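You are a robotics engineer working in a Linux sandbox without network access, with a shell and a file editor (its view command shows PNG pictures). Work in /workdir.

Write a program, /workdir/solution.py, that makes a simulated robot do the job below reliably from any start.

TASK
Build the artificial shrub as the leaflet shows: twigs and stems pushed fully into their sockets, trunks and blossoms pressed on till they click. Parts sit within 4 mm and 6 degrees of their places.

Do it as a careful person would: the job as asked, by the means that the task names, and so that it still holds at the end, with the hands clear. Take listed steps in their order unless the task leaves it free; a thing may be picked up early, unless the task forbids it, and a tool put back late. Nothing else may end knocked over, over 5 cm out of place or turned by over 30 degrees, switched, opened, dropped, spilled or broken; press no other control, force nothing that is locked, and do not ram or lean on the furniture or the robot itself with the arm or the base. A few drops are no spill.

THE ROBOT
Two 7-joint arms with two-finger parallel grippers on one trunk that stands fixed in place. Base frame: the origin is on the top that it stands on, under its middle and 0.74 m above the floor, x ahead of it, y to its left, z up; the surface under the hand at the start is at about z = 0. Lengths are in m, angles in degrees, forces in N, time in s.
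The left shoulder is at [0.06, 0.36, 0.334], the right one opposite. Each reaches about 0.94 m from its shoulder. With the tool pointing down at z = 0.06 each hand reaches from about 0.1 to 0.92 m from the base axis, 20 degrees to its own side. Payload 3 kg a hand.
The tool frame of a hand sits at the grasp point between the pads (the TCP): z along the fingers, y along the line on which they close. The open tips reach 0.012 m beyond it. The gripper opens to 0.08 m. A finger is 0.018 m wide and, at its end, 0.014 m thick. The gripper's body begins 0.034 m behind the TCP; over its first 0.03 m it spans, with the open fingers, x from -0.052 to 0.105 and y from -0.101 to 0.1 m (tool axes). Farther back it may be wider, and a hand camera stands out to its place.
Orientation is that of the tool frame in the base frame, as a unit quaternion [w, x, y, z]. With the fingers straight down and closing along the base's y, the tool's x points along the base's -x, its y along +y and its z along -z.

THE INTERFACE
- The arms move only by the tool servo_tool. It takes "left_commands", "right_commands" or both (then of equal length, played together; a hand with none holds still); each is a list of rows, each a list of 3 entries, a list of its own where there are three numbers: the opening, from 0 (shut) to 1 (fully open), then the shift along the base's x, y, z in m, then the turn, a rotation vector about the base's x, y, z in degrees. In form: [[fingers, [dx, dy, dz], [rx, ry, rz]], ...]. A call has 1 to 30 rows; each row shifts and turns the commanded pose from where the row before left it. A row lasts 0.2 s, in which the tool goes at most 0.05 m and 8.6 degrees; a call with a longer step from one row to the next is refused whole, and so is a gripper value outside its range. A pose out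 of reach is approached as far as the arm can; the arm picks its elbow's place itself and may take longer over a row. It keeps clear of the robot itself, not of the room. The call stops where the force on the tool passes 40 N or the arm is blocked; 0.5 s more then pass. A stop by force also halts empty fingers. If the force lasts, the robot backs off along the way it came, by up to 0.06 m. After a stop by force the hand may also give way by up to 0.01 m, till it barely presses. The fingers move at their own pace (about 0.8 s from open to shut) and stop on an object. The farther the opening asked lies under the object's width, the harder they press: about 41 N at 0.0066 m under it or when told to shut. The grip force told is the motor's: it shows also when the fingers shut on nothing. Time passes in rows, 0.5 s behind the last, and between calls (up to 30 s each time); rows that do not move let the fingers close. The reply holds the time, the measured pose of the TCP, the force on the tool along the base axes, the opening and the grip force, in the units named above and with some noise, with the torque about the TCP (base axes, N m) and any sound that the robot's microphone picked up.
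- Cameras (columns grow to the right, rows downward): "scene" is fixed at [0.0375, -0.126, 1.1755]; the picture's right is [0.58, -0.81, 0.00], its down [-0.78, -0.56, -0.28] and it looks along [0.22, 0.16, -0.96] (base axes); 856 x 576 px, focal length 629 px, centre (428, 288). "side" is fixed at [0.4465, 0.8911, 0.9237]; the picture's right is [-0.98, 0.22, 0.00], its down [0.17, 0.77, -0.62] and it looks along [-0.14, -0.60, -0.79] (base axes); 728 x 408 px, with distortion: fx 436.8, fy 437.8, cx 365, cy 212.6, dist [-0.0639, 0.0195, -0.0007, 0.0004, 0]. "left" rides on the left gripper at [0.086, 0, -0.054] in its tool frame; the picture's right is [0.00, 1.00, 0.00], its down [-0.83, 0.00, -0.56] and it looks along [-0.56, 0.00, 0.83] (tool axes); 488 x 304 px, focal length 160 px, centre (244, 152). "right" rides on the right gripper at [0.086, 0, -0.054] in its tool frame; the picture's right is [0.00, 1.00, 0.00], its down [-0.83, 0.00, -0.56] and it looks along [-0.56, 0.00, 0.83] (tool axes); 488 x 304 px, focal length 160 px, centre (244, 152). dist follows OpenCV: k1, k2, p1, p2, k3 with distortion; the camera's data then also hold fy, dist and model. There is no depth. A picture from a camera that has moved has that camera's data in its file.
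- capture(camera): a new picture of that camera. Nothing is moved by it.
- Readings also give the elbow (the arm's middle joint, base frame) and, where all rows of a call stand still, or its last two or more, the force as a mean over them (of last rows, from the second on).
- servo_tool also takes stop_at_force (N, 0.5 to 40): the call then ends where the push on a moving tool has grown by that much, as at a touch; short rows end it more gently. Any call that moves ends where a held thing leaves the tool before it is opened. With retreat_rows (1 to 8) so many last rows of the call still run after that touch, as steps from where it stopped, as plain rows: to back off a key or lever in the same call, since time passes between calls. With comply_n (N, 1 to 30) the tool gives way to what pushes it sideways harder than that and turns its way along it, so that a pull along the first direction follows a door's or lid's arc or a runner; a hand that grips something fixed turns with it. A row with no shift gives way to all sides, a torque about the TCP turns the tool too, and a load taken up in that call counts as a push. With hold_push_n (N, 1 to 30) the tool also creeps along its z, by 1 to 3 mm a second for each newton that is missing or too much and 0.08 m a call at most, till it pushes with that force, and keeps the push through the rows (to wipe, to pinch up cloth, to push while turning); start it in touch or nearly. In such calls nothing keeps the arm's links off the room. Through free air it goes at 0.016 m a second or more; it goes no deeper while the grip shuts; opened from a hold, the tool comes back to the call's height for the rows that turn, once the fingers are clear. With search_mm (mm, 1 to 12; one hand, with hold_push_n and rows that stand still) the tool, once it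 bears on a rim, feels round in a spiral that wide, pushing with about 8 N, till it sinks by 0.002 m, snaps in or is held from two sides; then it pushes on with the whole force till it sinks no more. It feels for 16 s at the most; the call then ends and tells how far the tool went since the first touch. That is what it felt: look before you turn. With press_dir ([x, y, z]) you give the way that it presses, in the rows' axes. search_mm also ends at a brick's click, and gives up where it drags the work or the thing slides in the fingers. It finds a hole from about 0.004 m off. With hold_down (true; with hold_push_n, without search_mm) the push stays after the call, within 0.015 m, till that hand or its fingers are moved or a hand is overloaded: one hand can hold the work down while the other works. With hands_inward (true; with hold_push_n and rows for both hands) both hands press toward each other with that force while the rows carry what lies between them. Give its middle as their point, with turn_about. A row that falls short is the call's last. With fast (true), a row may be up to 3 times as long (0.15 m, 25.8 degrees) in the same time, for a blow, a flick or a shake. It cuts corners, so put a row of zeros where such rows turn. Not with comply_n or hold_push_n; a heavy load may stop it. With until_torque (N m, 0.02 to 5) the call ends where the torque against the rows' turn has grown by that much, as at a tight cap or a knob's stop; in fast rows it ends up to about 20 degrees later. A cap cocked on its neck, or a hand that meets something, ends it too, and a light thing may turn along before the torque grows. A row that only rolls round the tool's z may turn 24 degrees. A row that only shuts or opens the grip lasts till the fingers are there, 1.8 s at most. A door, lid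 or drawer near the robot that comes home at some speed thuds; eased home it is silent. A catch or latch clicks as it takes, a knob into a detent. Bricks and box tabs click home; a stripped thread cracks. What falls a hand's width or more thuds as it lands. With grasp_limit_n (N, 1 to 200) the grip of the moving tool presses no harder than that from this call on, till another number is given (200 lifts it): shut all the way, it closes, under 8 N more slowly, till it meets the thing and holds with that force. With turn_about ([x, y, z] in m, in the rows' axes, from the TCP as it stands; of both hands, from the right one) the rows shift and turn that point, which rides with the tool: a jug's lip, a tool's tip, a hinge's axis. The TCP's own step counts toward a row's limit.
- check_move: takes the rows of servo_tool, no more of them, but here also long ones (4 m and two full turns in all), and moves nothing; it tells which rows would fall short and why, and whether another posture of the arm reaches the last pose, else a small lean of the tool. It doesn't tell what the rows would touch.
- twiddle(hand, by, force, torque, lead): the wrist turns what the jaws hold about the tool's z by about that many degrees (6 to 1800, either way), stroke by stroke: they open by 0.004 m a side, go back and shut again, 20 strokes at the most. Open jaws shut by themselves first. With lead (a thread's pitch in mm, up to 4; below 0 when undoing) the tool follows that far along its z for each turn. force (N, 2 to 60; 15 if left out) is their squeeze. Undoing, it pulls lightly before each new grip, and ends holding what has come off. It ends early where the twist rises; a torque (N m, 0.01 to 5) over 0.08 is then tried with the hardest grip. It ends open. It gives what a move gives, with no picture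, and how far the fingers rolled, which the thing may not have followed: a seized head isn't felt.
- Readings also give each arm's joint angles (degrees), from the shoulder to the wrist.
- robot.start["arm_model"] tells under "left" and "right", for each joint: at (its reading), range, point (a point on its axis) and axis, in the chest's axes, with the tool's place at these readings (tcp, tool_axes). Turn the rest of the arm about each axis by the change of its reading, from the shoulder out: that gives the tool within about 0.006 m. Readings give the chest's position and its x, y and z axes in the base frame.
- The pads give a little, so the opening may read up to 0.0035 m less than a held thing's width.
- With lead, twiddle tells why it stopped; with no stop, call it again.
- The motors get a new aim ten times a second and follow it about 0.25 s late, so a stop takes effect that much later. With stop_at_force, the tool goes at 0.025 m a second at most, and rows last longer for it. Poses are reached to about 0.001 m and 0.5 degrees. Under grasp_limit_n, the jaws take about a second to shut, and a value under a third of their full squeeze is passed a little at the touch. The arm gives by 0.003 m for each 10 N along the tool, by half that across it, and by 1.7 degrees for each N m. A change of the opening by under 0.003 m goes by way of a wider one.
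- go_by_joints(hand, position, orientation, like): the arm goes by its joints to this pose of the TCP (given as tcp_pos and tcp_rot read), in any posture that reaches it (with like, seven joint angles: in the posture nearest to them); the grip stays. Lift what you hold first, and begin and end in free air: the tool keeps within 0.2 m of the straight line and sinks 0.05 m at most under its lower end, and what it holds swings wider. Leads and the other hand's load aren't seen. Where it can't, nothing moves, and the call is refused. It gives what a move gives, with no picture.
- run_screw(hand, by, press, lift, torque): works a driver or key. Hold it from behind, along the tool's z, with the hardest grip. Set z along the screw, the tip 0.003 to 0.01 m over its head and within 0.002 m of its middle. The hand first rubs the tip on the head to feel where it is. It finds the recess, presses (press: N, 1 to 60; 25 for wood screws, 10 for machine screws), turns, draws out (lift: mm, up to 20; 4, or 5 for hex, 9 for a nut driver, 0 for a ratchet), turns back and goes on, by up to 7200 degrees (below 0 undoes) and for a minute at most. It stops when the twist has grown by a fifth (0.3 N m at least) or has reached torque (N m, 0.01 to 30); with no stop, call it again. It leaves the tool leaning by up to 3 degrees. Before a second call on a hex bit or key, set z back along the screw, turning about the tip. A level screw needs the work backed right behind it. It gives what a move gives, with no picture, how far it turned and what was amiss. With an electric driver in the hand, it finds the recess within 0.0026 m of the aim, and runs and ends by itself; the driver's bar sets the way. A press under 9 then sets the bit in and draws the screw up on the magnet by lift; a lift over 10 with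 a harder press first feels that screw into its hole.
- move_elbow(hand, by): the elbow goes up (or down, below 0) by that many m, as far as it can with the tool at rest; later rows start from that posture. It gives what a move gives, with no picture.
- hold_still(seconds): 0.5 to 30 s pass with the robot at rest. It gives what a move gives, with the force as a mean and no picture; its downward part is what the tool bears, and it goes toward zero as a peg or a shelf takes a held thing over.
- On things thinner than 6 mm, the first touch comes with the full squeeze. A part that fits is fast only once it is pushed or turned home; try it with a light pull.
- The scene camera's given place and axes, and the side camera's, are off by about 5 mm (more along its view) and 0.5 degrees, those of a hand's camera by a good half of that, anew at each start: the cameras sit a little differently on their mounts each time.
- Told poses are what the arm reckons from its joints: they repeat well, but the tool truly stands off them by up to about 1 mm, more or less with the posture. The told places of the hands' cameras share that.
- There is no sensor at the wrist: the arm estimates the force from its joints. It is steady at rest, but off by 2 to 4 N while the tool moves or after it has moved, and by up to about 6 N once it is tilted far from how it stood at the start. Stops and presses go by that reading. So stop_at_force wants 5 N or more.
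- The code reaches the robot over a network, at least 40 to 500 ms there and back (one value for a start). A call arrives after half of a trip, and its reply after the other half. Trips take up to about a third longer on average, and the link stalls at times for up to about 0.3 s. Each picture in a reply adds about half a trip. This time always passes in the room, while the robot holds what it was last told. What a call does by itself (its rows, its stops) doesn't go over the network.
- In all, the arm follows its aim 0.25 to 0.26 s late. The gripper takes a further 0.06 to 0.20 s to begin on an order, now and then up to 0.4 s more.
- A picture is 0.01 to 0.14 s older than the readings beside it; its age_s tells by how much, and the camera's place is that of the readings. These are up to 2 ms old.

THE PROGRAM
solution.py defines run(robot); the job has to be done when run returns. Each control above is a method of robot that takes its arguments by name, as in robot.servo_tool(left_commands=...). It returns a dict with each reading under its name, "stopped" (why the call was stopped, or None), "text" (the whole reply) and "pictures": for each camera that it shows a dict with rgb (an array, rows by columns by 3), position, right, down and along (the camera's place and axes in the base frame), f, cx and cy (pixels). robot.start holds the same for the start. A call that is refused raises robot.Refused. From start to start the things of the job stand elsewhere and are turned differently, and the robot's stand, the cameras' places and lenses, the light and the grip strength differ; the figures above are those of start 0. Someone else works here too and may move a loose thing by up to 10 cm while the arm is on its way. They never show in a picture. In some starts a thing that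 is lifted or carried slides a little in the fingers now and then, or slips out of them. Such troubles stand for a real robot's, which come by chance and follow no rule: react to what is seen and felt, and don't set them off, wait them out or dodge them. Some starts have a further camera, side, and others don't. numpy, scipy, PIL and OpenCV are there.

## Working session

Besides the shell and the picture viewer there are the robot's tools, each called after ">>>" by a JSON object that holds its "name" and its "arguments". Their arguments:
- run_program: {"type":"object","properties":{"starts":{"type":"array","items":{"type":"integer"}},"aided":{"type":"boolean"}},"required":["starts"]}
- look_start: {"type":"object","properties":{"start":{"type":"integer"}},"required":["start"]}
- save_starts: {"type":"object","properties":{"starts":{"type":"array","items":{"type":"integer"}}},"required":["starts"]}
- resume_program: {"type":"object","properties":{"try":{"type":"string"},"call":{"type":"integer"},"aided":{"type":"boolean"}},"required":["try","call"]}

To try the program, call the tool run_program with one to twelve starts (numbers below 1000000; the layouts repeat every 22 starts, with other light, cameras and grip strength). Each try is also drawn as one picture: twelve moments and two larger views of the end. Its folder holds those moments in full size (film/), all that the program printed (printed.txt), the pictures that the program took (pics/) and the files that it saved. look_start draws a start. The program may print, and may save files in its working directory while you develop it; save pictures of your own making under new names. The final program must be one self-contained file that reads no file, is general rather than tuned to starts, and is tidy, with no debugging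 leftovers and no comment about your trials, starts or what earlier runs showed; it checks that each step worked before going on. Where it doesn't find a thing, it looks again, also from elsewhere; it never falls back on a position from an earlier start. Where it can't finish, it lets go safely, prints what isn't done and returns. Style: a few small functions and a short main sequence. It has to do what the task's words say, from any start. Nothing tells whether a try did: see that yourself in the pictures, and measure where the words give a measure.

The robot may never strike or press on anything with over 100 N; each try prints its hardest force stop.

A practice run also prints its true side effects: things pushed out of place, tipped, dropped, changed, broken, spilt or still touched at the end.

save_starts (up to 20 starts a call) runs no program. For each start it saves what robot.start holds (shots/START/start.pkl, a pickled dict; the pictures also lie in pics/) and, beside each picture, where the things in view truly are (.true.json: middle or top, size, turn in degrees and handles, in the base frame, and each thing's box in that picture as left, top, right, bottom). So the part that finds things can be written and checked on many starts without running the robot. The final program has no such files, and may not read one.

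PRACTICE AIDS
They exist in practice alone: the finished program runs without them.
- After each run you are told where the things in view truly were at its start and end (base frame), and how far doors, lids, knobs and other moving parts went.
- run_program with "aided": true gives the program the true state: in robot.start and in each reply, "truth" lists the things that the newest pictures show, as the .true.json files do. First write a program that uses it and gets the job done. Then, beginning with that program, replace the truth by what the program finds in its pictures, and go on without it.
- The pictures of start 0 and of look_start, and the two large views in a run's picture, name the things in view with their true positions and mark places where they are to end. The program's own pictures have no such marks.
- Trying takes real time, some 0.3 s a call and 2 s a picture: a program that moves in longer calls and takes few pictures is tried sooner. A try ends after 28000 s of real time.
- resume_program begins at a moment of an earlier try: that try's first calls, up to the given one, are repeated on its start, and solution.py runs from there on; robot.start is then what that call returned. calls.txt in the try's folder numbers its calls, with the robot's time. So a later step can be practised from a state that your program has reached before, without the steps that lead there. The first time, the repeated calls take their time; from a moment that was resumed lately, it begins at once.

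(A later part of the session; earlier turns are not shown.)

View /workdir/tmp/m0.png

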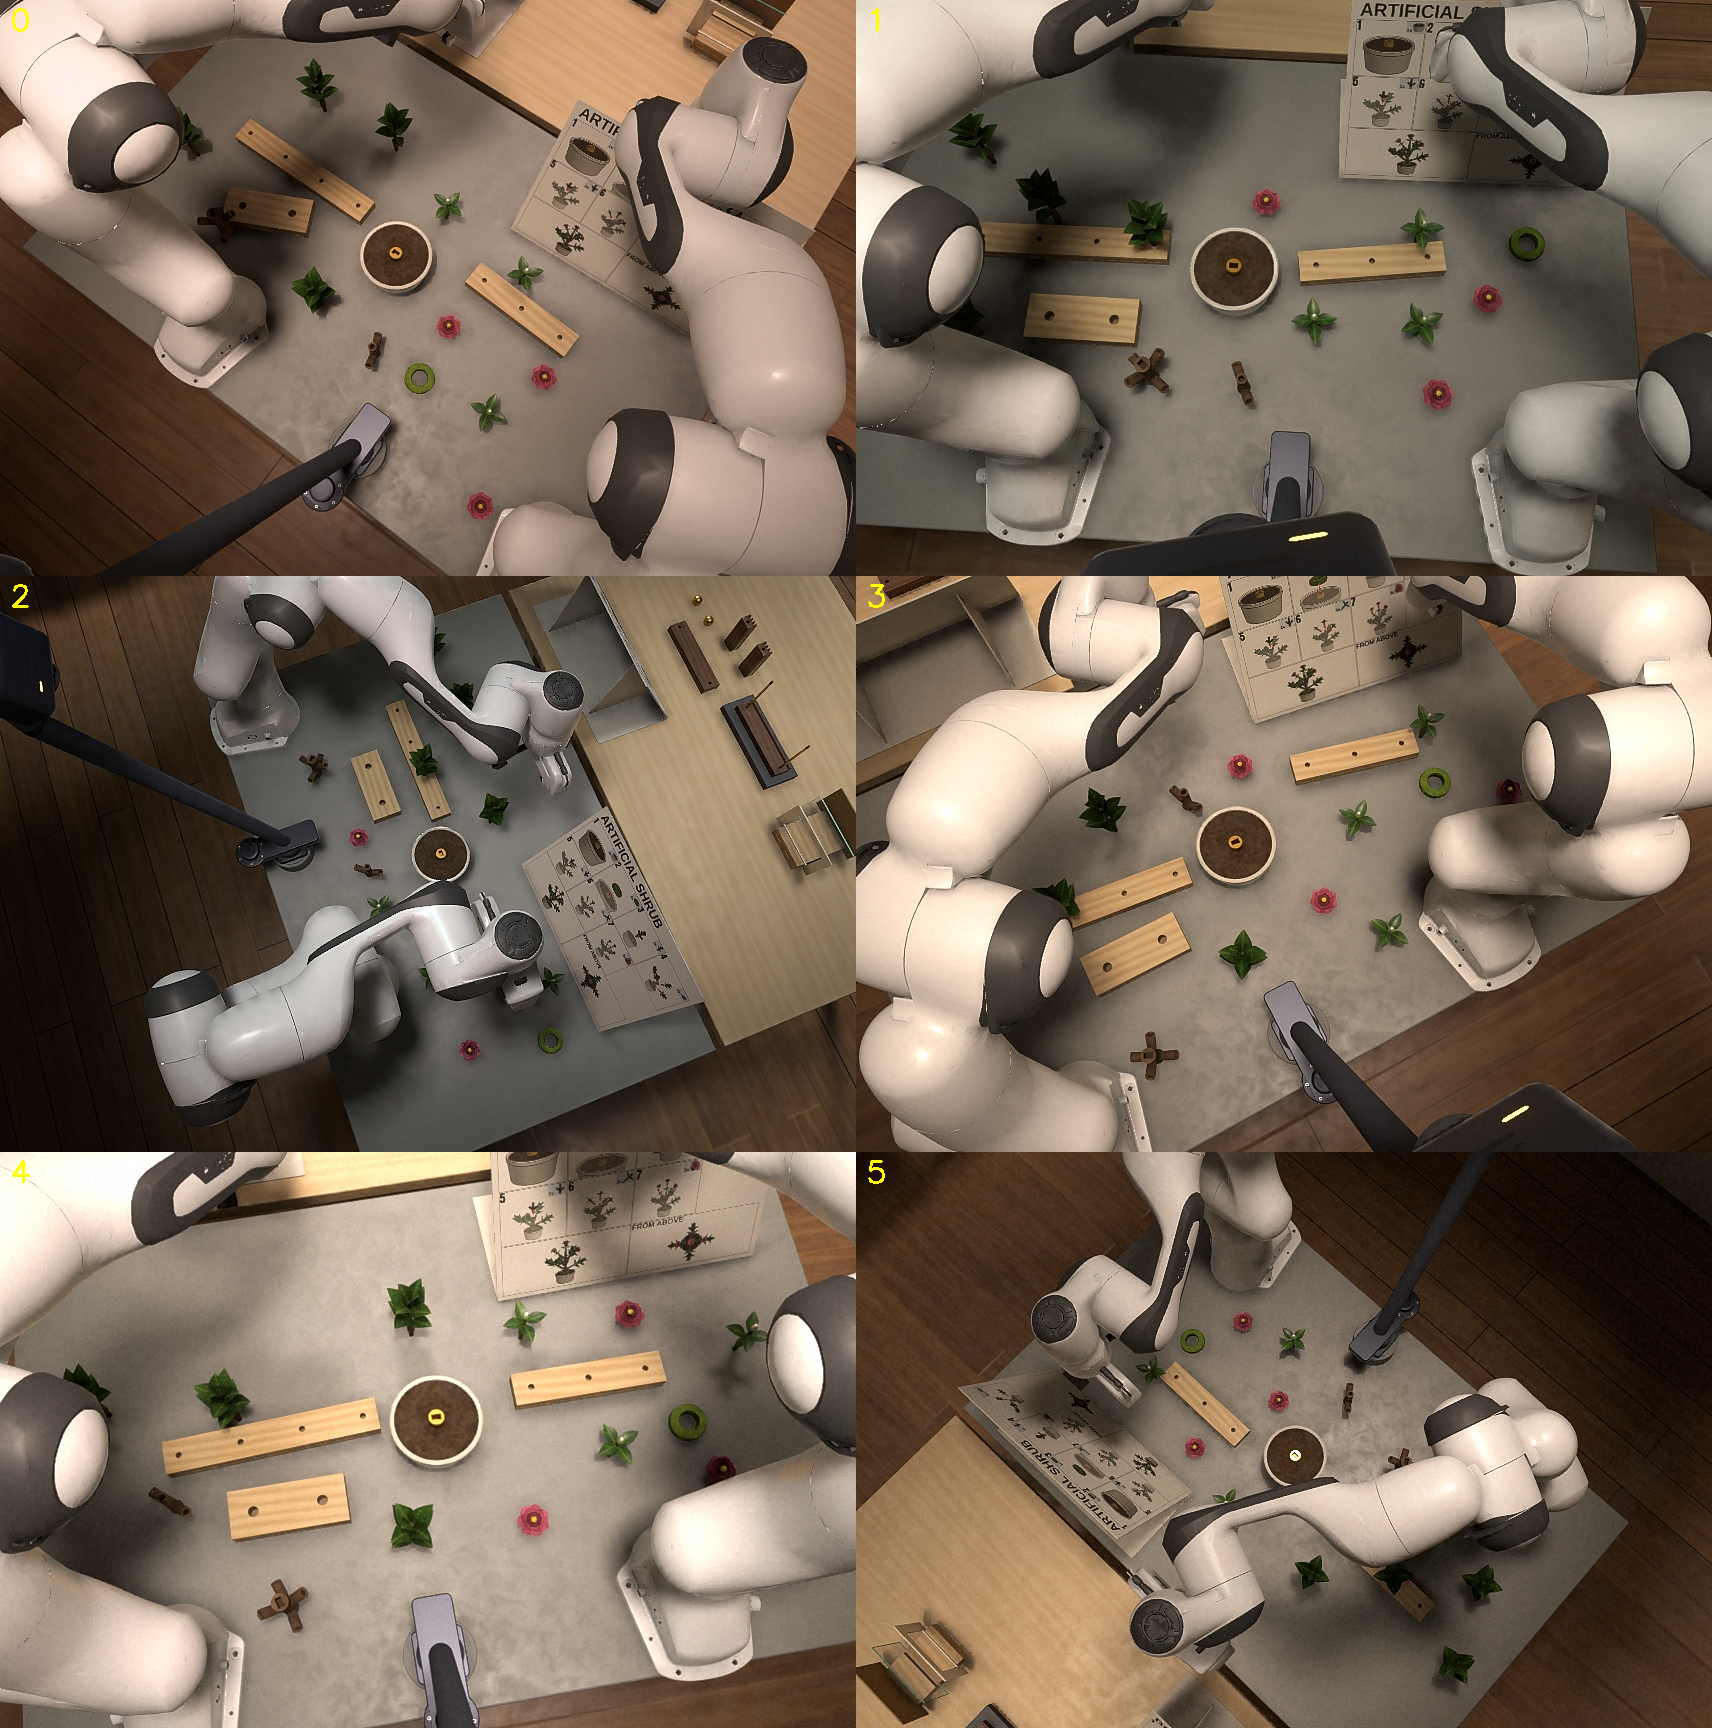

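View /workdir/tmp/m1.png

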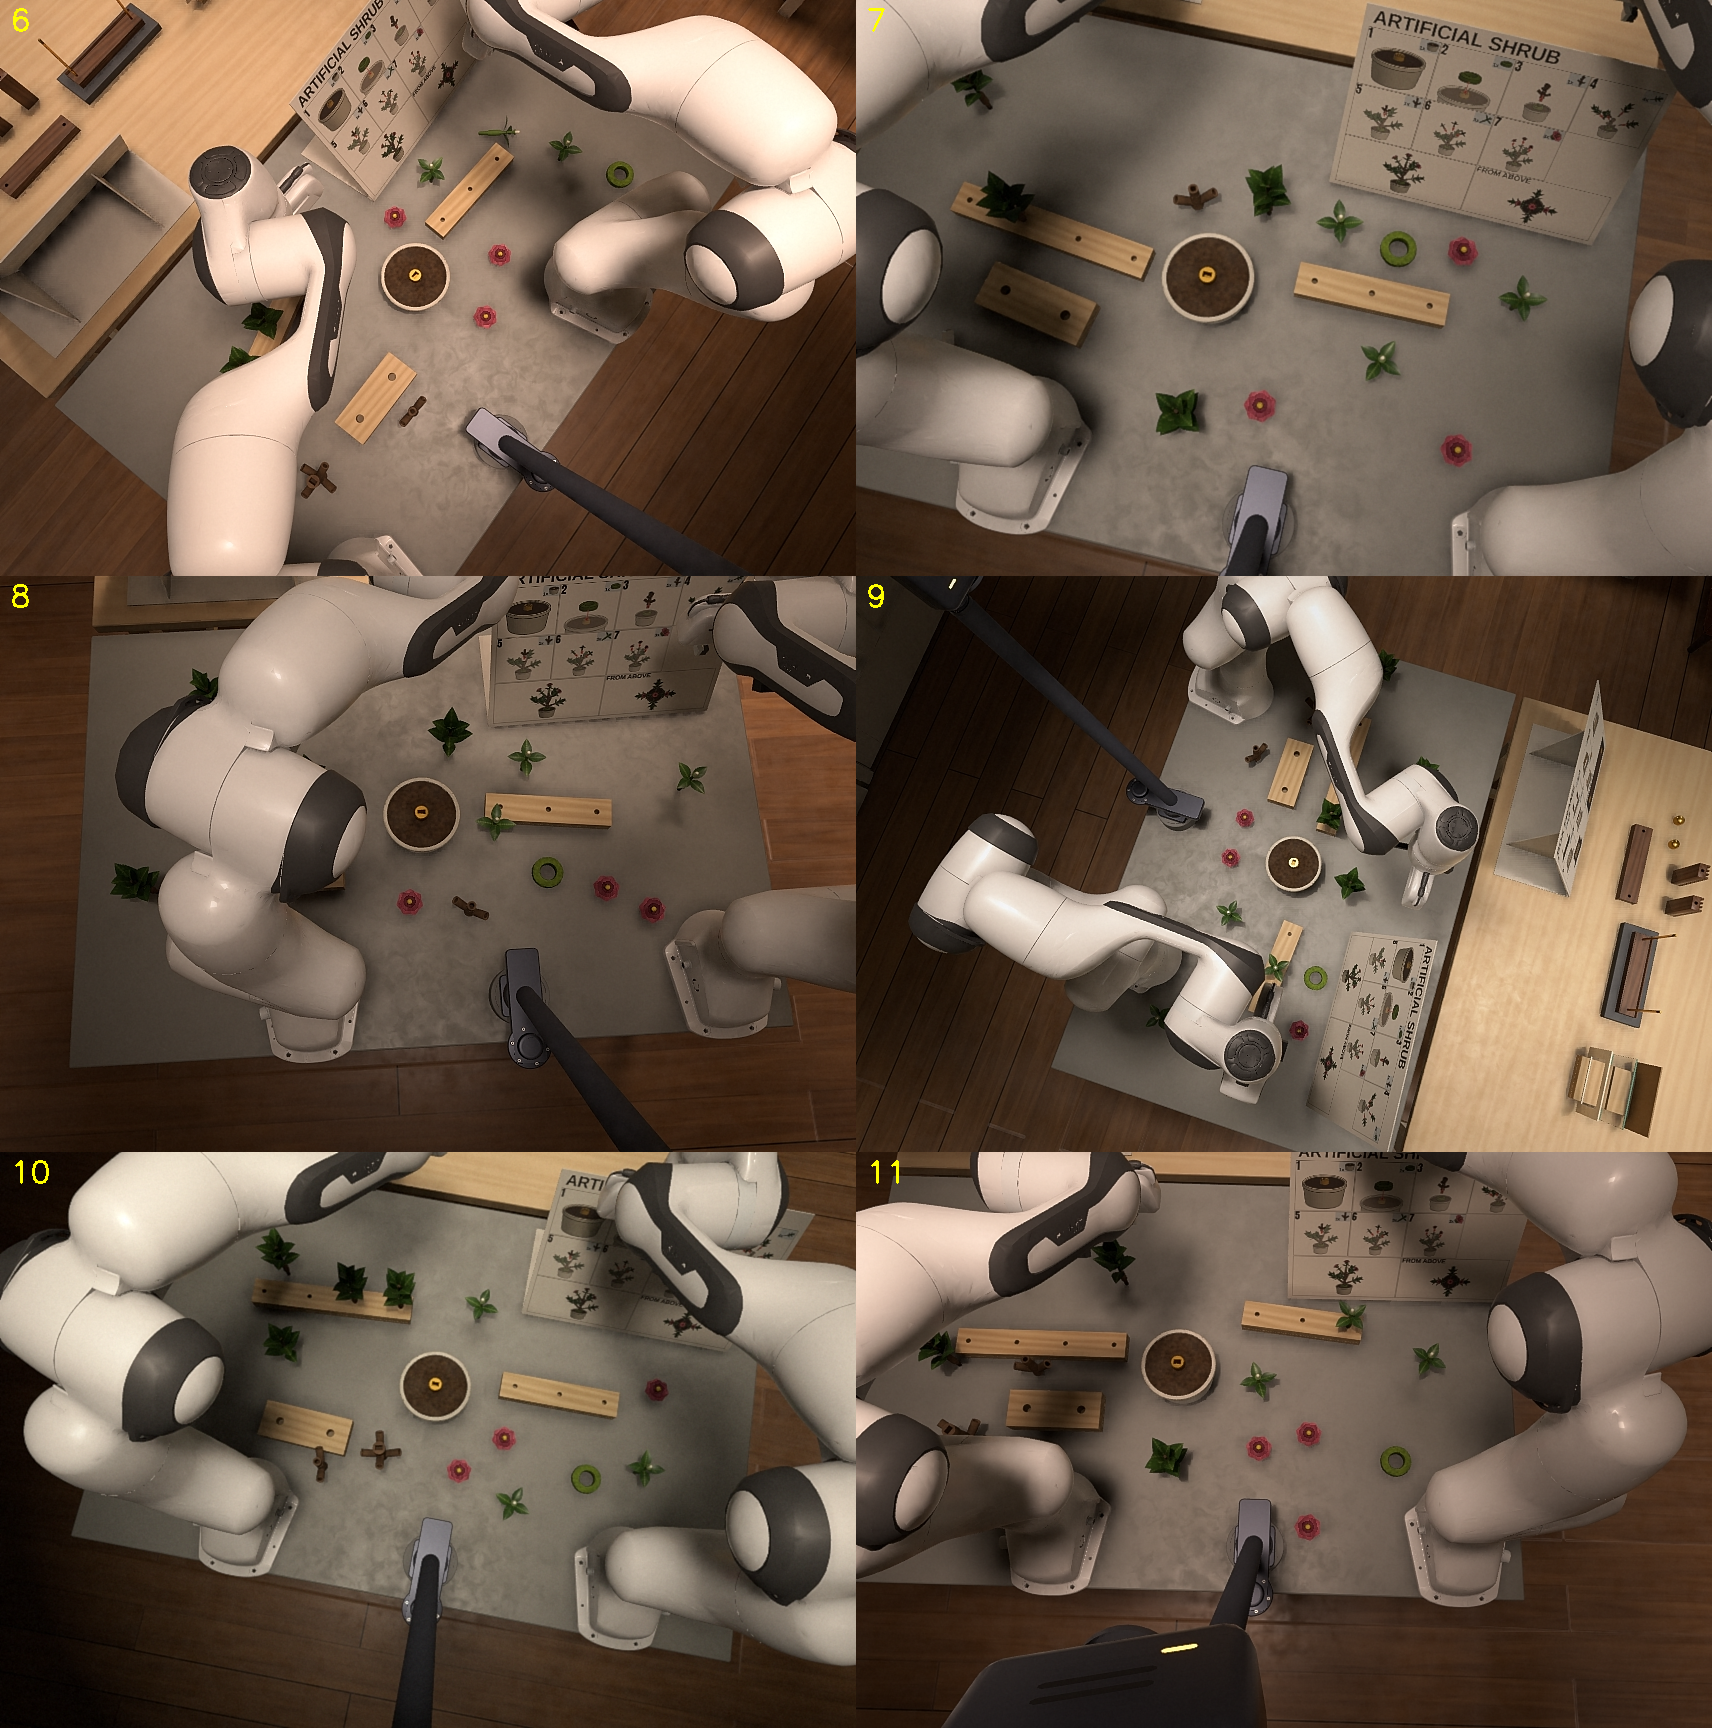

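```bash
cd /workdir; cat > tmp/tab.py <<'E'
import json,pickle,glob
short={'green moss ring':'ring','leafy twig':'twig','flower stem':'stem','long lower trunk':'LOW','short upper trunk':'UP','pink camellia blossom':'blos','weighted white planter':'POT'}
for s in range(22):
    seen={}
    for f in glob.glob(f'shots/{s}/pics/*.true.json'):
        for x in json.load(open(f))['things']:
            seen[(x['name'],tuple(x['centre']))]=x
    d=pickle.load(open(f'shots/{s}/start.pkl','rb'))
    out=[]
    for x in seen.values():
        c=x['centre']
        n=short.get(x['name'],x['name'])
        ex=''
        if x['tilt'] or x['foot_top_z'][0]!=0: ex=f" !!tilt{x['tilt']} z{x['foot_top_z']} sz{x['size']}"
        if n in('POT',): ex+=str(x['size'])
        extra=[k for k in x if k not in('name','centre','size','yaw','tilt','foot_top_z','box')]
        if extra: ex+=str({k:x[k] for k in extra})
        out.append(f"{n}({c[0]:.2f},{c[1]:.2f},{x['yaw']:.0f}){ex}")
    print(s,' '.join(out))
    print('   ',d['left_elbow'],d['left_tcp_pos'],d['right_tcp_pos'],d['chest position'],d['arm_model']['left']['point'][0],d['arm_model']['right']['point'][0],d['pictures']['scene']['position'],d['pictures']['scene']['f'],d['pictures']['left']['f'],d['pictures']['left']['rgb'].shape, 'dist' in d['pictures']['scene'],'dist' in d['pictures']['left'])
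E
python3 tmp/tab.py
```

```text
0 ring(0.17,-0.01,-78) twig(0.28,0.63,117) twig(0.51,0.48,-49) twig(0.17,0.22,-148) twig(0.52,0.30,-122) stem(0.46,0.13,-5) stem(0.43,-0.06,-137) stem(0.18,-0.15,-169) LOW(0.18,0.46,-130) UP(0.15,0.08,21) blos(0.28,-0.00,-133) blos(0.30,-0.20,135) blos(0.05,-0.23,132) leaflet(0.61,-0.19,-88) stem block(0.38,-0.10,-93) twig block(0.37,0.42,-90)
    [0.133, 0.3481, 0.6519] [0.5925, 0.2788, 0.3333] [0.5991, -0.1782, 0.3157] [0.0, -0.0001, 0.3341] [0.06, 0.36, 0.0] [0.06, -0.36, 0.0] [ 0.0375 -0.126   1.1755] 629.1 160.5 (304, 488, 3) False False
1 ring(0.41,-0.36,-75) twig(0.51,0.52,26) twig(0.21,0.49,-180) twig(0.41,0.40,-13) twig(0.37,0.23,-44) !!tilt0 z[0.01, 0.162] sz[0.075, 0.077, 0.152] stem(0.25,-0.18,26) stem(0.25,-0.02,-174) stem(0.40,-0.18,-176) LOW(0.15,0.21,-130) UP(0.15,0.07,23) blos(0.15,-0.22,-131) blos(0.46,0.06,101) blos(0.31,-0.29,2) leaflet(0.61,-0.26,-89) stem block(0.36,-0.11,-82) twig block(0.37,0.37,-89)
    [0.118, 0.3429, 0.6552] [0.5654, 0.2251, 0.3319] [0.4843, -0.2458, 0.3234] [0.0001, -0.0, 0.3342] [0.06, 0.36, 0.0] [0.06, -0.36, 0.0] [-0.0913 -0.0025  1.1776] 791.3 160.5 (304, 488, 3) False False
2 ring(0.40,-0.62,55) twig(0.49,0.35,171) twig(0.51,0.18,-153) twig(0.36,0.06,-45) !!tilt0 z[0.01, 0.162] sz[0.075, 0.077, 0.152] twig(0.47,-0.10,96) stem(0.44,-0.51,-177) stem(0.15,-0.21,34) stem(0.20,-0.40,-44) LOW(0.12,0.16,-130) UP(0.15,-0.12,-33) blos(0.16,-0.03,-27) blos(0.45,-0.41,6) blos(0.22,-0.58,19) stem block(0.36,-0.39,-90) POT(0.32,-0.15,-90)[0.129, 0.129, 0.08] leaflet(0.60,-0.43,-89)
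    [0.2121, 0.2348, 0.594] [0.5547, -0.0795, 0.2763] [0.3179, -0.4281, 0.3358] [0.0, -0.0001, 0.3339] [0.06, 0.36, 0.0] [0.06, -0.36, 0.0] [ 0.1435 -0.4979  1.5405] 665.5 160.5 (304, 488, 3) False False
3 ring(0.28,-0.43,79) twig(0.38,0.46,-50) twig(0.35,0.25,-51) !!tilt0 z[0.01, 0.162] sz[0.075, 0.077, 0.152] twig(0.46,0.12,-90) twig(0.14,0.02,60) stem(0.27,-0.26,129) stem(0.07,-0.21,-151) stem(0.37,-0.45,173) LOW(0.07,0.22,-115) UP(0.44,-0.01,26) blos(0.46,-0.13,-38) blos(0.17,-0.14,171) blos(0.20,-0.53,74) leaflet(0.60,-0.41,-98) stem block(0.39,-0.32,-104) POT(0.32,-0.05,-90)[0.129, 0.129, 0.08]
    [0.197, 0.2559, 0.612] [0.5574, -0.0318, 0.2833] [0.4538, -0.5176, 0.2732] [0.0001, 0.0, 0.334] [0.06, 0.36, 0.0] [0.06, -0.36, 0.0] [-0.0386  0.0506  1.2318] 722.7 160.5 (304, 488, 3) False False
4 ring(0.27,-0.43,-88) twig(0.43,0.43,174) twig(0.17,0.01,123) twig(0.39,0.24,163) twig(0.48,-0.04,-132) stem(0.24,-0.30,21) stem(0.45,-0.21,-173) stem(0.38,-0.53,64) LOW(0.10,0.19,-162) UP(0.27,0.34,-130) blos(0.16,-0.17,-21) blos(0.19,-0.45,169) blos(0.45,-0.38,-106) leaflet(0.62,-0.39,-89) leaflet(0.90,0.30,90) stem block(0.36,-0.29,-90)
    [0.1911, 0.3161, 0.6299] [0.6223, 0.1562, 0.2958] [0.5963, -0.3448, 0.3144] [-0.0, 0.0, 0.334] [0.06, 0.36, 0.0] [0.06, -0.36, 0.0] [-0.0136  0.0128  1.1363] 787.4 160.5 (304, 488, 3) False False
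5 ring(0.28,-0.31,-89) twig(0.41,0.57,68) twig(0.37,0.36,-46) !!tilt0 z[0.01, 0.162] sz[0.075, 0.077, 0.152] twig(0.47,0.24,-164) twig(0.26,0.51,-69) stem(0.49,0.01,15) stem(0.13,-0.13,177) stem(0.39,-0.31,-150) LOW(0.18,0.23,-152) UP(0.14,0.05,-143) blos(0.17,-0.25,-59) blos(0.25,-0.07,114) blos(0.45,-0.13,89) leaflet(0.62,-0.28,-89) stem block(0.36,-0.18,-90)
    [0.229, 0.3041, 0.608] [0.6713, 0.1225, 0.3572] [0.475, -0.2963, 0.2975] [-0.0002, -0.0, 0.334] [0.06, 0.36, 0.0] [0.06, -0.36, 0.0] [0.5036 0.1946 1.569 ] 714.6 160.5 (304, 488, 3) False False
6 ring(0.12,-0.60,-28) twig(0.38,0.31,-42) twig(0.46,0.18,-29) !!tilt0 z[0.01, 0.162] sz[0.075, 0.077, 0.152] twig(0.49,0.09,-29) !!tilt0 z[0.01, 0.162] sz[0.075, 0.077, 0.152] twig(0.51,0.00,-29) !!tilt0 z[0.01, 0.162] sz[0.075, 0.077, 0.152] stem(0.43,-0.34,88) stem(0.38,-0.52,137) !!tilt72 z[-0.043, 0.078] sz[0.07, 0.068, 0.089] stem(0.24,-0.55,20) LOW(0.23,0.26,-177) UP(0.17,0.06,-93) blos(0.17,-0.18,-169) blos(0.44,-0.23,-150) blos(0.22,-0.30,-178) twig block(0.47,0.14,-74) POT(0.32,-0.15,-90)[0.129, 0.129, 0.08] leaflet(0.60,-0.44,-87)
    [0.1452, 0.2848, 0.6399] [0.4845, -0.028, 0.3125] [0.4055, -0.5063, 0.3753] [-0.0, -0.0, 0.334] [0.06, 0.36, 0.0] [0.06, -0.36, 0.0] [0.1429 0.0367 1.217 ] 611.4 160.5 (304, 488, 3) False False
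7 ring(0.44,-0.12,105) twig(0.54,0.58,-173) twig(0.36,0.46,-52) !!tilt0 z[0.01, 0.162] sz[0.075, 0.077, 0.152] twig(0.46,0.09,161) twig(0.12,0.14,-28) stem(0.26,-0.12,156) stem(0.45,-0.02,104) stem(0.39,-0.30,100) LOW(0.12,0.49,-40) !!tilt113 z[-0.034, 0.1] sz[0.077, 0.072, 0.106] UP(0.44,0.20,-66) blos(0.16,-0.25,45) blos(0.46,-0.21,-90) blos(0.16,0.04,98) leaflet(0.62,-0.20,-92) twig block(0.35,0.41,-97) leaflet(0.90,0.50,90)
    [0.136, 0.356, 0.6521] [0.5985, 0.3296, 0.3295] [0.6942, -0.3603, 0.3296] [0.0002, -0.0001, 0.3341] [0.06, 0.36, 0.0] [0.06, -0.36, 0.0] [ 0.0421 -0.0288  1.1822] 789.5 160.5 (304, 488, 3) False False
8 ring(0.21,-0.07,131) twig(0.22,0.63,-56) twig(0.56,0.52,-59) twig(0.46,0.09,172) twig(0.39,0.34,11) stem(0.30,0.02,81) stem(0.36,-0.33,-148) stem(0.42,-0.04,-4) LOW(0.13,0.49,152) UP(0.15,0.07,-121) blos(0.17,0.18,-56) blos(0.14,-0.25,-134) blos(0.18,-0.17,-85) leaflet(0.60,-0.20,-89) POT(0.32,0.15,-90)[0.129, 0.129, 0.08] stem block(0.33,-0.08,-96)
    [0.1779, 0.309, 0.6341] [0.5887, 0.1095, 0.2901] [0.485, -0.3205, 0.3025] [0.0002, -0.0001, 0.3339] [0.06, 0.36, 0.0] [0.06, -0.36, 0.0] [-0.0032  0.1595  1.189 ] 668.4 160.5 (304, 488, 3) False False
9 ring(0.45,-0.29,10) twig(0.39,0.49,-146) twig(0.55,0.25,120) twig(0.46,-0.06,-94) twig(0.37,0.08,-45) !!tilt0 z[0.01, 0.162] sz[0.075, 0.077, 0.152] stem(0.21,-0.21,-11) stem(0.36,-0.30,-49) !!tilt0 z[0.01, 0.099] sz[0.07, 0.068, 0.089] stem(0.14,-0.49,144) LOW(0.26,0.34,-108) UP(0.14,0.20,59) blos(0.17,0.03,161) blos(0.17,-0.07,-27) blos(0.45,-0.42,45) POT(0.32,-0.05,-90)[0.129, 0.129, 0.08] leaflet(0.61,-0.36,-88) stem block(0.36,-0.30,-94)
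    [0.1951, 0.2651, 0.616] [0.5685, -0.0192, 0.315] [0.3694, -0.4344, 0.3714] [0.0001, 0.0002, 0.3341] [0.06, 0.36, 0.0] [0.06, -0.36, 0.0] [ 0.3831 -0.3366  1.5447] 627.9 160.5 (304, 488, 3) False False
10 ring(0.21,-0.27,175) twig(0.34,0.34,-133) twig(0.52,0.39,105) twig(0.47,0.24,-41) !!tilt0 z[0.01, 0.162] sz[0.075, 0.077, 0.152] twig(0.48,0.15,-41) !!tilt0 z[0.01, 0.162] sz[0.075, 0.077, 0.152] stem(0.24,-0.36,-178) stem(0.50,-0.01,-104) stem(0.13,-0.13,-110) LOW(0.18,0.13,-79) UP(0.14,0.23,14) blos(0.26,-0.10,110) blos(0.18,-0.02,-69) blos(0.41,-0.38,-149) leaflet(0.61,-0.30,-91) twig block(0.47,0.29,-86) stem block(0.36,-0.19,-90)
    [0.1468, 0.332, 0.648] [0.5917, 0.1865, 0.339] [0.5524, -0.2424, 0.322] [0.0, -0.0, 0.3341] [0.06, 0.36, 0.0] [0.06, -0.36, 0.0] [0.0126 0.0131 1.1609] 605.6 160.5 (304, 488, 3) False False
11 ring(0.16,-0.25,-154) twig(0.57,0.46,-165) twig(0.14,0.15,-55) twig(0.51,0.28,2) twig(0.33,0.58,-12) stem(0.30,0.01,-163) stem(0.35,-0.30,-31) stem(0.42,-0.16,-51) !!tilt0 z[0.01, 0.099] sz[0.07, 0.068, 0.089] LOW(0.18,0.53,-33) UP(0.32,0.42,95) blos(0.04,-0.09,-14) blos(0.21,-0.09,-130) blos(0.18,0.00,-24) leaflet(0.58,-0.25,-89) POT(0.32,0.15,-90)[0.129, 0.129, 0.08] twig block(0.37,0.42,-90)
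    [0.025, 0.3379, 0.658] [0.467, 0.2419, 0.3032] [0.6194, -0.1961, 0.338] [-0.0, -0.0, 0.3341] [0.06, 0.36, 0.0] [0.06, -0.36, 0.0] [-0.0653 -0.0491  1.1537] 628.6 160.5 (304, 488, 3) False False
12 ring(0.33,-0.46,90) twig(0.22,0.41,-25) twig(0.43,0.28,47) twig(0.41,0.11,97) twig(0.49,-0.01,-162) stem(0.12,-0.09,-99) stem(0.23,-0.36,-179) stem(0.40,-0.28,153) LOW(0.09,0.21,-60) UP(0.19,0.15,89) blos(0.25,-0.20,132) blos(0.07,-0.17,8) blos(0.17,-0.18,83) leaflet(0.59,-0.38,-93) stem block(0.35,-0.28,-85) POT(0.32,-0.05,-90)[0.129, 0.129, 0.08]
    [0.2151, 0.2681, 0.607] [0.6078, 0.0074, 0.3142] [0.4221, -0.4812, 0.2794] [0.0003, 0.0002, 0.334] [0.06, 0.36, 0.0] [0.06, -0.36, 0.0] [-0.0667 -0.0341  1.1413] 766.9 160.5 (304, 488, 3) False False
13 ring(0.23,-0.37,-117) twig(0.54,0.48,-144) twig(0.51,0.36,-47) !!tilt0 z[0.01, 0.162] sz[0.075, 0.077, 0.152] twig(0.34,0.20,170) twig(0.46,0.07,68) stem(0.30,-0.11,95) stem(0.29,-0.25,-76) stem(0.41,-0.36,159) LOW(0.23,0.44,-45) UP(0.21,0.08,74) blos(0.44,-0.24,-85) blos(0.16,-0.06,-30) blos(0.05,-0.21,-161) leaflet(0.61,-0.30,-90) stem block(0.36,-0.19,-90) POT(0.32,0.05,-90)[0.129, 0.129, 0.08]
    [0.238, 0.2611, 0.5889] [0.6393, 0.0054, 0.318] [0.3912, -0.3879, 0.3167] [-0.0001, 0.0, 0.3339] [0.06, 0.36, 0.0] [0.06, -0.36, 0.0] [ 0.6053 -0.0101  1.5157] 791.3 160.5 (304, 488, 3) False False
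14 ring(0.54,-0.06,-152) twig(0.53,0.36,71) twig(0.17,0.47,-64) twig(0.39,0.27,-16) twig(0.50,0.07,35) stem(0.43,-0.07,-89) stem(0.20,-0.29,-170) stem(0.36,-0.28,119) LOW(0.20,0.31,94) UP(0.15,0.20,110) blos(0.30,-0.44,51) blos(0.18,0.10,9) blos(0.15,-0.07,-105) leaflet(0.60,-0.33,-90) twig block(0.35,0.31,-91) stem block(0.34,-0.15,-86)
    [0.0738, 0.348, 0.6599] [0.5142, 0.2261, 0.3189] [0.5639, -0.1603, 0.3071] [-0.0001, 0.0001, 0.3339] [0.06, 0.36, 0.0] [0.06, -0.36, 0.0] [-0.0567  0.0747  1.185 ] 631.4 160.5 (304, 488, 3) False False
15 ring(0.28,-0.51,-68) twig(0.39,0.25,-45) !!tilt0 z[0.01, 0.162] sz[0.075, 0.077, 0.152] twig(0.39,0.16,-45) !!tilt0 z[0.01, 0.162] sz[0.075, 0.077, 0.152] twig(0.39,0.07,-45) !!tilt0 z[0.01, 0.162] sz[0.075, 0.077, 0.152] twig(0.45,-0.19,-1) stem(0.36,-0.30,-45) !!tilt0 z[0.01, 0.099] sz[0.07, 0.068, 0.089] stem(0.44,-0.43,58) stem(0.25,-0.38,107) LOW(0.16,-0.04,98) UP(0.27,0.28,-113) blos(0.18,-0.48,128) blos(0.21,-0.16,-154) blos(0.18,-0.27,-16) leaflet(0.61,-0.50,-89) stem block(0.36,-0.39,-90) POT(0.32,-0.15,-90)[0.129, 0.129, 0.08]
    [0.2031, 0.2269, 0.596] [0.5544, -0.1013, 0.3726] [0.3708, -0.5493, 0.3002] [-0.0001, -0.0, 0.3339] [0.06, 0.36, 0.0] [0.06, -0.36, 0.0] [ 0.134  -0.0906  1.1821] 788.8 160.5 (304, 488, 3) False False
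16 ring(0.20,-0.11,94) twig(0.42,0.42,-49) twig(0.37,0.29,-47) !!tilt0 z[0.01, 0.162] sz[0.075, 0.077, 0.152] twig(0.36,0.20,-47) !!tilt0 z[0.01, 0.162] sz[0.075, 0.077, 0.152] twig(0.36,0.11,-47) !!tilt0 z[0.01, 0.162] sz[0.075, 0.077, 0.152] stem(0.20,-0.51,-4) stem(0.37,-0.27,-40) !!tilt0 z[0.01, 0.099] sz[0.07, 0.068, 0.089] stem(0.30,-0.52,-135) LOW(0.15,0.12,114) UP(0.46,0.18,-78) blos(0.27,-0.20,-82) blos(0.18,-0.42,-49) blos(0.08,-0.21,-110) leaflet(0.56,-0.43,-95) stem block(0.37,-0.27,-85) twig block(0.36,0.25,-92)
    [0.138, 0.322, 0.6489] [0.5589, 0.1152, 0.3481] [0.4706, -0.3534, 0.3453] [0.0001, -0.0001, 0.334] [0.06, 0.36, 0.0] [0.06, -0.36, 0.0] [-0.0306  0.1903  1.1569] 714.5 160.5 (304, 488, 3) False False
17 ring(0.14,-0.09,62) twig(0.38,0.61,3) twig(0.58,0.46,-141) twig(0.49,0.34,-64) !!tilt0 z[0.01, 0.162] sz[0.075, 0.077, 0.152] twig(0.46,0.25,-64) !!tilt0 z[0.01, 0.162] sz[0.075, 0.077, 0.152] stem(0.18,0.04,178) stem(0.41,-0.10,-111) stem(0.41,-0.27,113) LOW(0.14,0.14,146) UP(0.21,0.54,-139) blos(0.28,-0.01,-107) blos(0.29,-0.36,117) blos(0.07,-0.23,46) leaflet(0.58,-0.19,-88) twig block(0.50,0.38,-109) stem block(0.36,-0.07,-90)
    [0.0141, 0.344, 0.6569] [0.4499, 0.4988, 0.3306] [0.5231, -0.012, 0.3062] [0.0001, -0.0001, 0.334] [0.06, 0.36, 0.0] [0.06, -0.36, 0.0] [-0.0993  0.0189  0.8889] 394.0 160.5 (304, 488, 3) False False
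18 ring(0.21,-0.27,94) twig(0.26,0.52,138) twig(0.43,0.38,-47) !!tilt0 z[0.01, 0.162] sz[0.075, 0.077, 0.152] twig(0.43,0.29,-47) !!tilt0 z[0.01, 0.162] sz[0.075, 0.077, 0.152] twig(0.46,0.05,94) stem(0.16,0.04,-37) stem(0.24,-0.12,44) stem(0.38,-0.37,-59) LOW(0.12,0.20,46) UP(0.26,0.22,56) blos(0.44,-0.12,108) blos(0.09,-0.22,-83) blos(0.24,-0.36,162) leaflet(0.62,-0.26,-92) stem block(0.36,-0.19,-90) twig block(0.43,0.33,-92)
    [0.2061, 0.3231, 0.6241] [0.6518, 0.1908, 0.306] [0.4812, -0.2871, 0.3043] [-0.0001, 0.0, 0.334] [0.06, 0.36, 0.0] [0.06, -0.36, 0.0] [ 0.2205 -0.0246  1.182 ] 512.4 160.5 (304, 488, 3) False False
19 ring(0.28,-0.39,121) twig(0.46,0.51,-95) twig(0.20,0.46,62) twig(0.15,0.14,-171) twig(0.50,0.10,-144) stem(0.45,-0.07,83) stem(0.09,-0.15,-148) stem(0.36,-0.25,-37) !!tilt0 z[0.01, 0.099] sz[0.07, 0.068, 0.089] LOW(0.28,0.33,-91) !!tilt0 z[0.008, 0.114] sz[0.077, 0.072, 0.106] UP(0.46,0.29,76) blos(0.12,0.05,160) blos(0.23,-0.20,99) blos(0.44,-0.34,-81) leaflet(0.61,-0.33,-93) POT(0.32,0.05,-90)[0.129, 0.129, 0.08] twig block(0.37,0.32,-90)
    [0.1429, 0.3219, 0.648] [0.5444, 0.1291, 0.2787] [0.5491, -0.41, 0.2927] [-0.0001, 0.0001, 0.3339] [0.06, 0.36, 0.0] [0.06, -0.36, 0.0] [-0.095  -0.1228  1.2041] 624.1 160.5 (304, 488, 3) False False
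20 ring(0.14,-0.58,-39) twig(0.34,0.29,62) twig(0.60,0.16,-141) twig(0.41,0.03,-9) twig(0.14,-0.09,-100) stem(0.34,-0.37,-175) stem(0.11,-0.21,164) stem(0.39,-0.46,149) !!tilt49 z[-0.035, 0.098] sz[0.07, 0.068, 0.089] LOW(0.11,0.19,-112) !!tilt72 z[-0.041, 0.086] sz[0.077, 0.072, 0.106] UP(0.31,0.11,66) blos(0.21,-0.25,-11) blos(0.28,-0.45,-123) blos(0.36,-0.60,5) leaflet(0.58,-0.36,-90) stem block(0.40,-0.39,-73) POT(0.32,-0.15,-90)[0.129, 0.129, 0.08]
    [0.206, 0.231, 0.596] [0.5505, -0.1005, 0.3449] [0.4086, -0.564, 0.3322] [-0.0, 0.0001, 0.3341] [0.06, 0.36, 0.0] [0.06, -0.36, 0.0] [ 0.1902 -0.093   1.21  ] 526.0 160.5 (304, 488, 3) False False
21 ring(0.34,-0.35,-89) twig(0.54,0.49,-38) twig(0.28,0.44,42) twig(0.48,0.28,-27) !!tilt0 z[0.01, 0.162] sz[0.075, 0.077, 0.152] twig(0.51,0.19,-27) !!tilt0 z[0.01, 0.162] sz[0.075, 0.077, 0.152] stem(0.50,0.04,145) stem(0.30,-0.17,69) stem(0.33,-0.45,-73) LOW(0.22,0.24,-96) UP(0.14,0.10,-150) blos(0.19,0.00,154) blos(0.28,-0.07,-43) blos(0.06,-0.20,143) leaflet(0.55,-0.31,-91) POT(0.32,0.05,-90)[0.129, 0.129, 0.08] twig block(0.47,0.32,-72)
    [0.0959, 0.3151, 0.655] [0.5087, 0.1295, 0.3015] [0.5732, -0.3848, 0.3725] [-0.0001, -0.0003, 0.334] [0.06, 0.36, 0.0] [0.06, -0.36, 0.0] [-0.1381 -0.1034  1.1384] 791.3 160.5 (304, 488, 3) False False
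```

```bash
cd /workdir; cat > solution.py <<'E'
def run(robot):
    print([k for k in robot.start])
    r=robot.hold_still(seconds=10)
    print(r['text'], list(r['pictures']))
    r=robot.capture(camera='scene')
    print(r.keys())
    for t in r['truth'] if isinstance(r['truth'],list) else [r['truth']]: print(t)
    print([a for a in dir(robot) if not a.startswith('__')])
E
```

```text
(no output)
```

>>> {"name": "run_program", "arguments": {"starts": [20], "aided": true}}

```text
start 20: the program ran to its end; ended at 11 s after 2 calls; force stops 0; side effects: none; picture: runs/003_start20/film.png
truly, at the start (base frame, m): green moss ring middle [0.142, -0.578, 0.008], turned -39.0 degrees; leafy twig middle [0.345, 0.287, 0.076], turned 62.0 degrees; leafy twig middle [0.597, 0.161, 0.076], turned -141.0 degrees; leafy twig middle [0.407, 0.034, 0.076], turned -9.0 degrees; leafy twig middle [0.14, -0.094, 0.076], turned -100.0 degrees; flower stem middle [0.336, -0.367, 0.045], turned -175.0 degrees; flower stem middle [0.108, -0.215, 0.045], turned 164.0 degrees; flower stem middle [0.392, -0.458, 0.032], turned 149.0 degrees; long lower trunk middle [0.111, 0.187, 0.022], turned -112.0 degrees; short upper trunk middle [0.308, 0.11, 0.04], turned 66.0 degrees; pink camellia blossom middle [0.206, -0.253, 0.015], turned -11.0 degrees; pink camellia blossom middle [0.281, -0.453, 0.015], turned -123.0 degrees; pink camellia blossom middle [0.356, -0.602, 0.015], turned 5.0 degrees; leaflet middle [0.578, -0.363, 0.133], turned -90.0 degrees; stem block middle [0.4, -0.385, 0.013], turned -73.0 degrees; weighted white planter middle [0.32, -0.15, 0.04], turned -90.0 degrees
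truly, at the end (base frame, m): green moss ring middle [0.142, -0.578, 0.008], turned -39.0 degrees; leafy twig middle [0.345, 0.287, 0.076], turned 62.0 degrees; leafy twig middle [0.597, 0.161, 0.076], turned -141.0 degrees; leafy twig middle [0.407, 0.034, 0.076], turned -9.0 degrees; leafy twig middle [0.14, -0.094, 0.076], turned -100.0 degrees; flower stem middle [0.336, -0.367, 0.045], turned -175.0 degrees; flower stem middle [0.108, -0.215, 0.045], turned 164.0 degrees; flower stem middle [0.392, -0.458, 0.032], turned 149.0 degrees; long lower trunk middle [0.111, 0.187, 0.022], turned -112.0 degrees; short upper trunk middle [0.308, 0.11, 0.04], turned 66.0 degrees; pink camellia blossom middle [0.206, -0.253, 0.015], turned -11.0 degrees; pink camellia blossom middle [0.281, -0.453, 0.015], turned -123.0 degrees; pink camellia blossom middle [0.356, -0.602, 0.015], turned 5.0 degrees; leaflet middle [0.578, -0.363, 0.133], turned -90.0 degrees; stem block middle [0.4, -0.385, 0.013], turned -73.0 degrees; weighted white planter middle [0.32, -0.15, 0.04], turned -90.0 degrees
ition: [-0.0, 0.0001, 0.3341]
chest axes: [[1.0, 0.0, 0.0], [0.0, 1.0, 0.0], [0.0, 0.0, 1.0]] []
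dict_keys(['stopped', 'text', 'taken', 'truth', 'pictures'])
{'name': 'green moss ring', 'centre': [0.142, -0.578, 0.008], 'size': [0.054, 0.054, 0.016], 'yaw': -39.0, 'tilt': 0, 'foot_top_z': [0.0, 0.016]}
{'name': 'leafy twig', 'centre': [0.345, 0.287, 0.076], 'size': [0.075, 0.077, 0.152], 'yaw': 62.0, 'tilt': 0, 'foot_top_z': [0.0, 0.152]}
{'name': 'leafy twig', 'centre': [0.597, 0.161, 0.076], 'size': [0.075, 0.077, 0.152], 'yaw': -141.0, 'tilt': 0, 'foot_top_z': [0.0, 0.152]}
{'name': 'leafy twig', 'centre': [0.407, 0.034, 0.076], 'size': [0.075, 0.077, 0.152], 'yaw': -9.0, 'tilt': 0, 'foot_top_z': [0.0, 0.152]}
{'name': 'leafy twig', 'centre': [0.14, -0.094, 0.076], 'size': [0.075, 0.077, 0.152], 'yaw': -100.0, 'tilt': 0, 'foot_top_z': [0.0, 0.152]}
{'name': 'flower stem', 'centre': [0.336, -0.367, 0.045], 'size': [0.07, 0.068, 0.089], 'yaw': -175.0, 'tilt': 0, 'foot_top_z': [0.0, 0.089]}
{'name': 'flower stem', 'centre': [0.108, -0.215, 0.045], 'size': [0.07, 0.068, 0.089], 'yaw': 164.0, 'tilt': 0, 'foot_top_z': [0.0, 0.089]}
{'name': 'flower stem', 'centre': [0.392, -0.458, 0.032], 'size': [0.07, 0.068, 0.089], 'yaw': 149.0, 'tilt': 49, 'foot_top_z': [-0.035, 0.098]}
{'name': 'long lower trunk', 'centre': [0.111, 0.187, 0.022], 'size': [0.077, 0.072, 0.106], 'yaw': -112.0, 'tilt': 72, 'foot_top_z': [-0.041, 0.086]}
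{'name': 'short upper trunk', 'centre': [0.308, 0.11, 0.04], 'size': [0.069, 0.021, 0.08], 'yaw': 66.0, 'tilt': 0, 'foot_top_z': [0.0, 0.08]}
{'name': 'pink camellia blossom', 'centre': [0.206, -0.253, 0.015], 'size': [0.046, 0.046, 0.029], 'yaw': -11.0, 'tilt': 0, 'foot_top_z': [0.0, 0.029]}
{'name': 'pink camellia blossom', 'centre': [0.281, -0.453, 0.015], 'size': [0.046, 0.046, 0.029], 'yaw': -123.0, 'tilt': 0, 'foot_top_z': [0.0, 0.029]}
{'name': 'pink camellia blossom', 'centre': [0.356, -0.602, 0.015], 'size': [0.046, 0.046, 0.029], 'yaw': 5.0, 'tilt': 0, 'foot_top_z': [0.0, 0.029]}
{'name': 'leaflet', 'centre': [0.578, -0.363, 0.133], 'size': [0.42, 0.193, 0.265], 'yaw': -90.0, 'tilt': 0, 'foot_top_z': [0.0, 0.265]}
{'name': 'stem block', 'centre': [0.4, -0.385, 0.013], 'size': [0.23, 0.05, 0.026], 'yaw': -73.0, 'tilt': 0, 'foot_top_z': [0.0, 0.026]}
{'name': 'weighted white planter', 'centre': [0.32, -0.15, 0.04], 'size': [0.129, 0.129, 0.08], 'yaw': -90.0, 'tilt': 0, 'foot_top_z': [0.0, 0.08]}
['Refused', '_answer', '_n', 'start']
```

```bash
cd /workdir; ls runs/003_start20 runs/003_start20/*/; cat runs/003_start20/calls.txt; mkdir -p dev; cat > dev/lib0.py <<'E'
import numpy as np, cv2, time, pickle
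from scipy.spatial.transform import Rotation as Rot
def unit(v): v=np.asarray(v,float); return v/np.linalg.norm(v)
def quat2R(q): return Rot.from_quat([q[1],q[2],q[3],q[0]]).as_matrix()
def R2quat(R): q=Rot.from_matrix(R).as_quat(); return [float(q[3]),float(q[0]),float(q[1]),float(q[2])]
def rot(axis,deg): return Rot.from_rotvec(unit(axis)*np.radians(deg)).as_matrix()
DOWN=np.diag([-1.,1,-1])
def toolR(az,tilt=0,roll=0):
    "az: heading in which the camera looks; tilt: fingers lean toward that heading"
    return rot([0,0,1],az)@rot([0,1,0],-tilt)@DOWN@rot([0,0,1],roll)
CAM=np.array([0.086,0,-0.054])
class Bot:
    def __init__(s,robot):
        s.r=robot; s.st=dict(robot.start); s.grip={'left':1.,'right':1.}; s.n=0
    def upd(s,rep):
        s.st.update(rep); return rep
    def pose(s,h): return np.array(s.st[h+'_tcp_pos']),quat2R(s.st[h+'_tcp_rot'])
    def rows(s,h,p,R,p0=None,R0=None,v=0.045,w=8):
        if p0 is None: p0,R0=s.pose(h)
        d=np.asarray(p)-p0; rv=np.degrees(Rot.from_matrix(R@R0.T).as_rotvec())
        n=int(max(1,np.ceil(np.linalg.norm(d)/v),np.ceil(np.linalg.norm(rv)/w)))
        return [[s.grip[h],(d/n).tolist(),(rv/n).tolist()] for _ in range(n)]
    def servo(s,h,rows,**k):
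        for i in range(0,len(rows),30):
            rep=s.upd(s.r.servo_tool(**{h+'_commands':rows[i:i+30]},**k))
            if rep['stopped']: print('STOP',rep['stopped']); break
        return rep
    def move(s,h,p,R=None,v=0.045,**k):
        if R is None: R=s.pose(h)[1]
        return s.servo(h,s.rows(h,p,R,v=v),**k)
    def joints(s,h,p,R,like=None):
        k={} if like is None else {'like':[float(x) for x in like]}
        return s.upd(s.r.go_by_joints(hand=h,position=[float(x) for x in p],orientation=R2quat(R),**k))
    def fingers(s,h,g,**k):
        s.grip[h]=g; return s.servo(h,[[g,[0,0,0],[0,0,0]]],**k)
    def snap(s,c,name=None):
        rep=s.r.capture(camera=c); p=rep['pictures'][c]
        if 'truth' in rep: s.st['truth']=rep['truth']
        if name:
            q=dict(p); q['state']={k:v for k,v in s.st.items() if k not in('pictures','arm_model','text')}
            pickle.dump(q,open(name+'.pkl','wb'))
        return p
    def things(s,name): return [t for t in s.st['truth'] if name in t['name']]
E
cat > dev/e1.py <<'E'
def run(robot):
    import os; print(os.getcwd(), os.listdir('.'))
    b=Bot(robot)
    t=time.time()
    R=toolR(0,60)
    rep=b.move('right',[0.45,-0.18,0.32],R)
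    print(time.time()-t,rep['text'],list(rep['pictures']))
    i=0
    for z,x in ((0.27,0.55),(0.20,0.52),(0.15,0.50)):
        ys=(-0.04,-0.14,-0.24,-0.34)
        for y in (ys if z!=0.2 else ys[::-1]):
            rep=b.move('right',[x,y,z],R,stop_at_force=8) if 0 else b.move('right',[x,y,z],R)
            b.snap('right',f'lf{i}'); i+=1
            print(time.time()-t,b.pose('right')[0],b.st['right_joint angles'])
E
cat dev/lib0.py dev/e1.py > solution.py
```

```text
runs/003_start20:
calls.txt
film
film.png
pics
printed.txt
solution.py

runs/003_start20/film/:
00_0s.png
01_0s.png
02_11s.png
03_11s.png
04_11s.png
05_11s.png
06_11s.png
07_11s.png
08_11s.png
09_11s.png
10_11s.png
11_11s.png

runs/003_start20/pics/:
000_left.json
000_left.png
000_right.json
000_right.png
000_scene.json
000_scene.png
000_side.json
000_side.png
003_scene.json
003_scene.png
1 10.6 s hold_still
2 10.8 s capture
```

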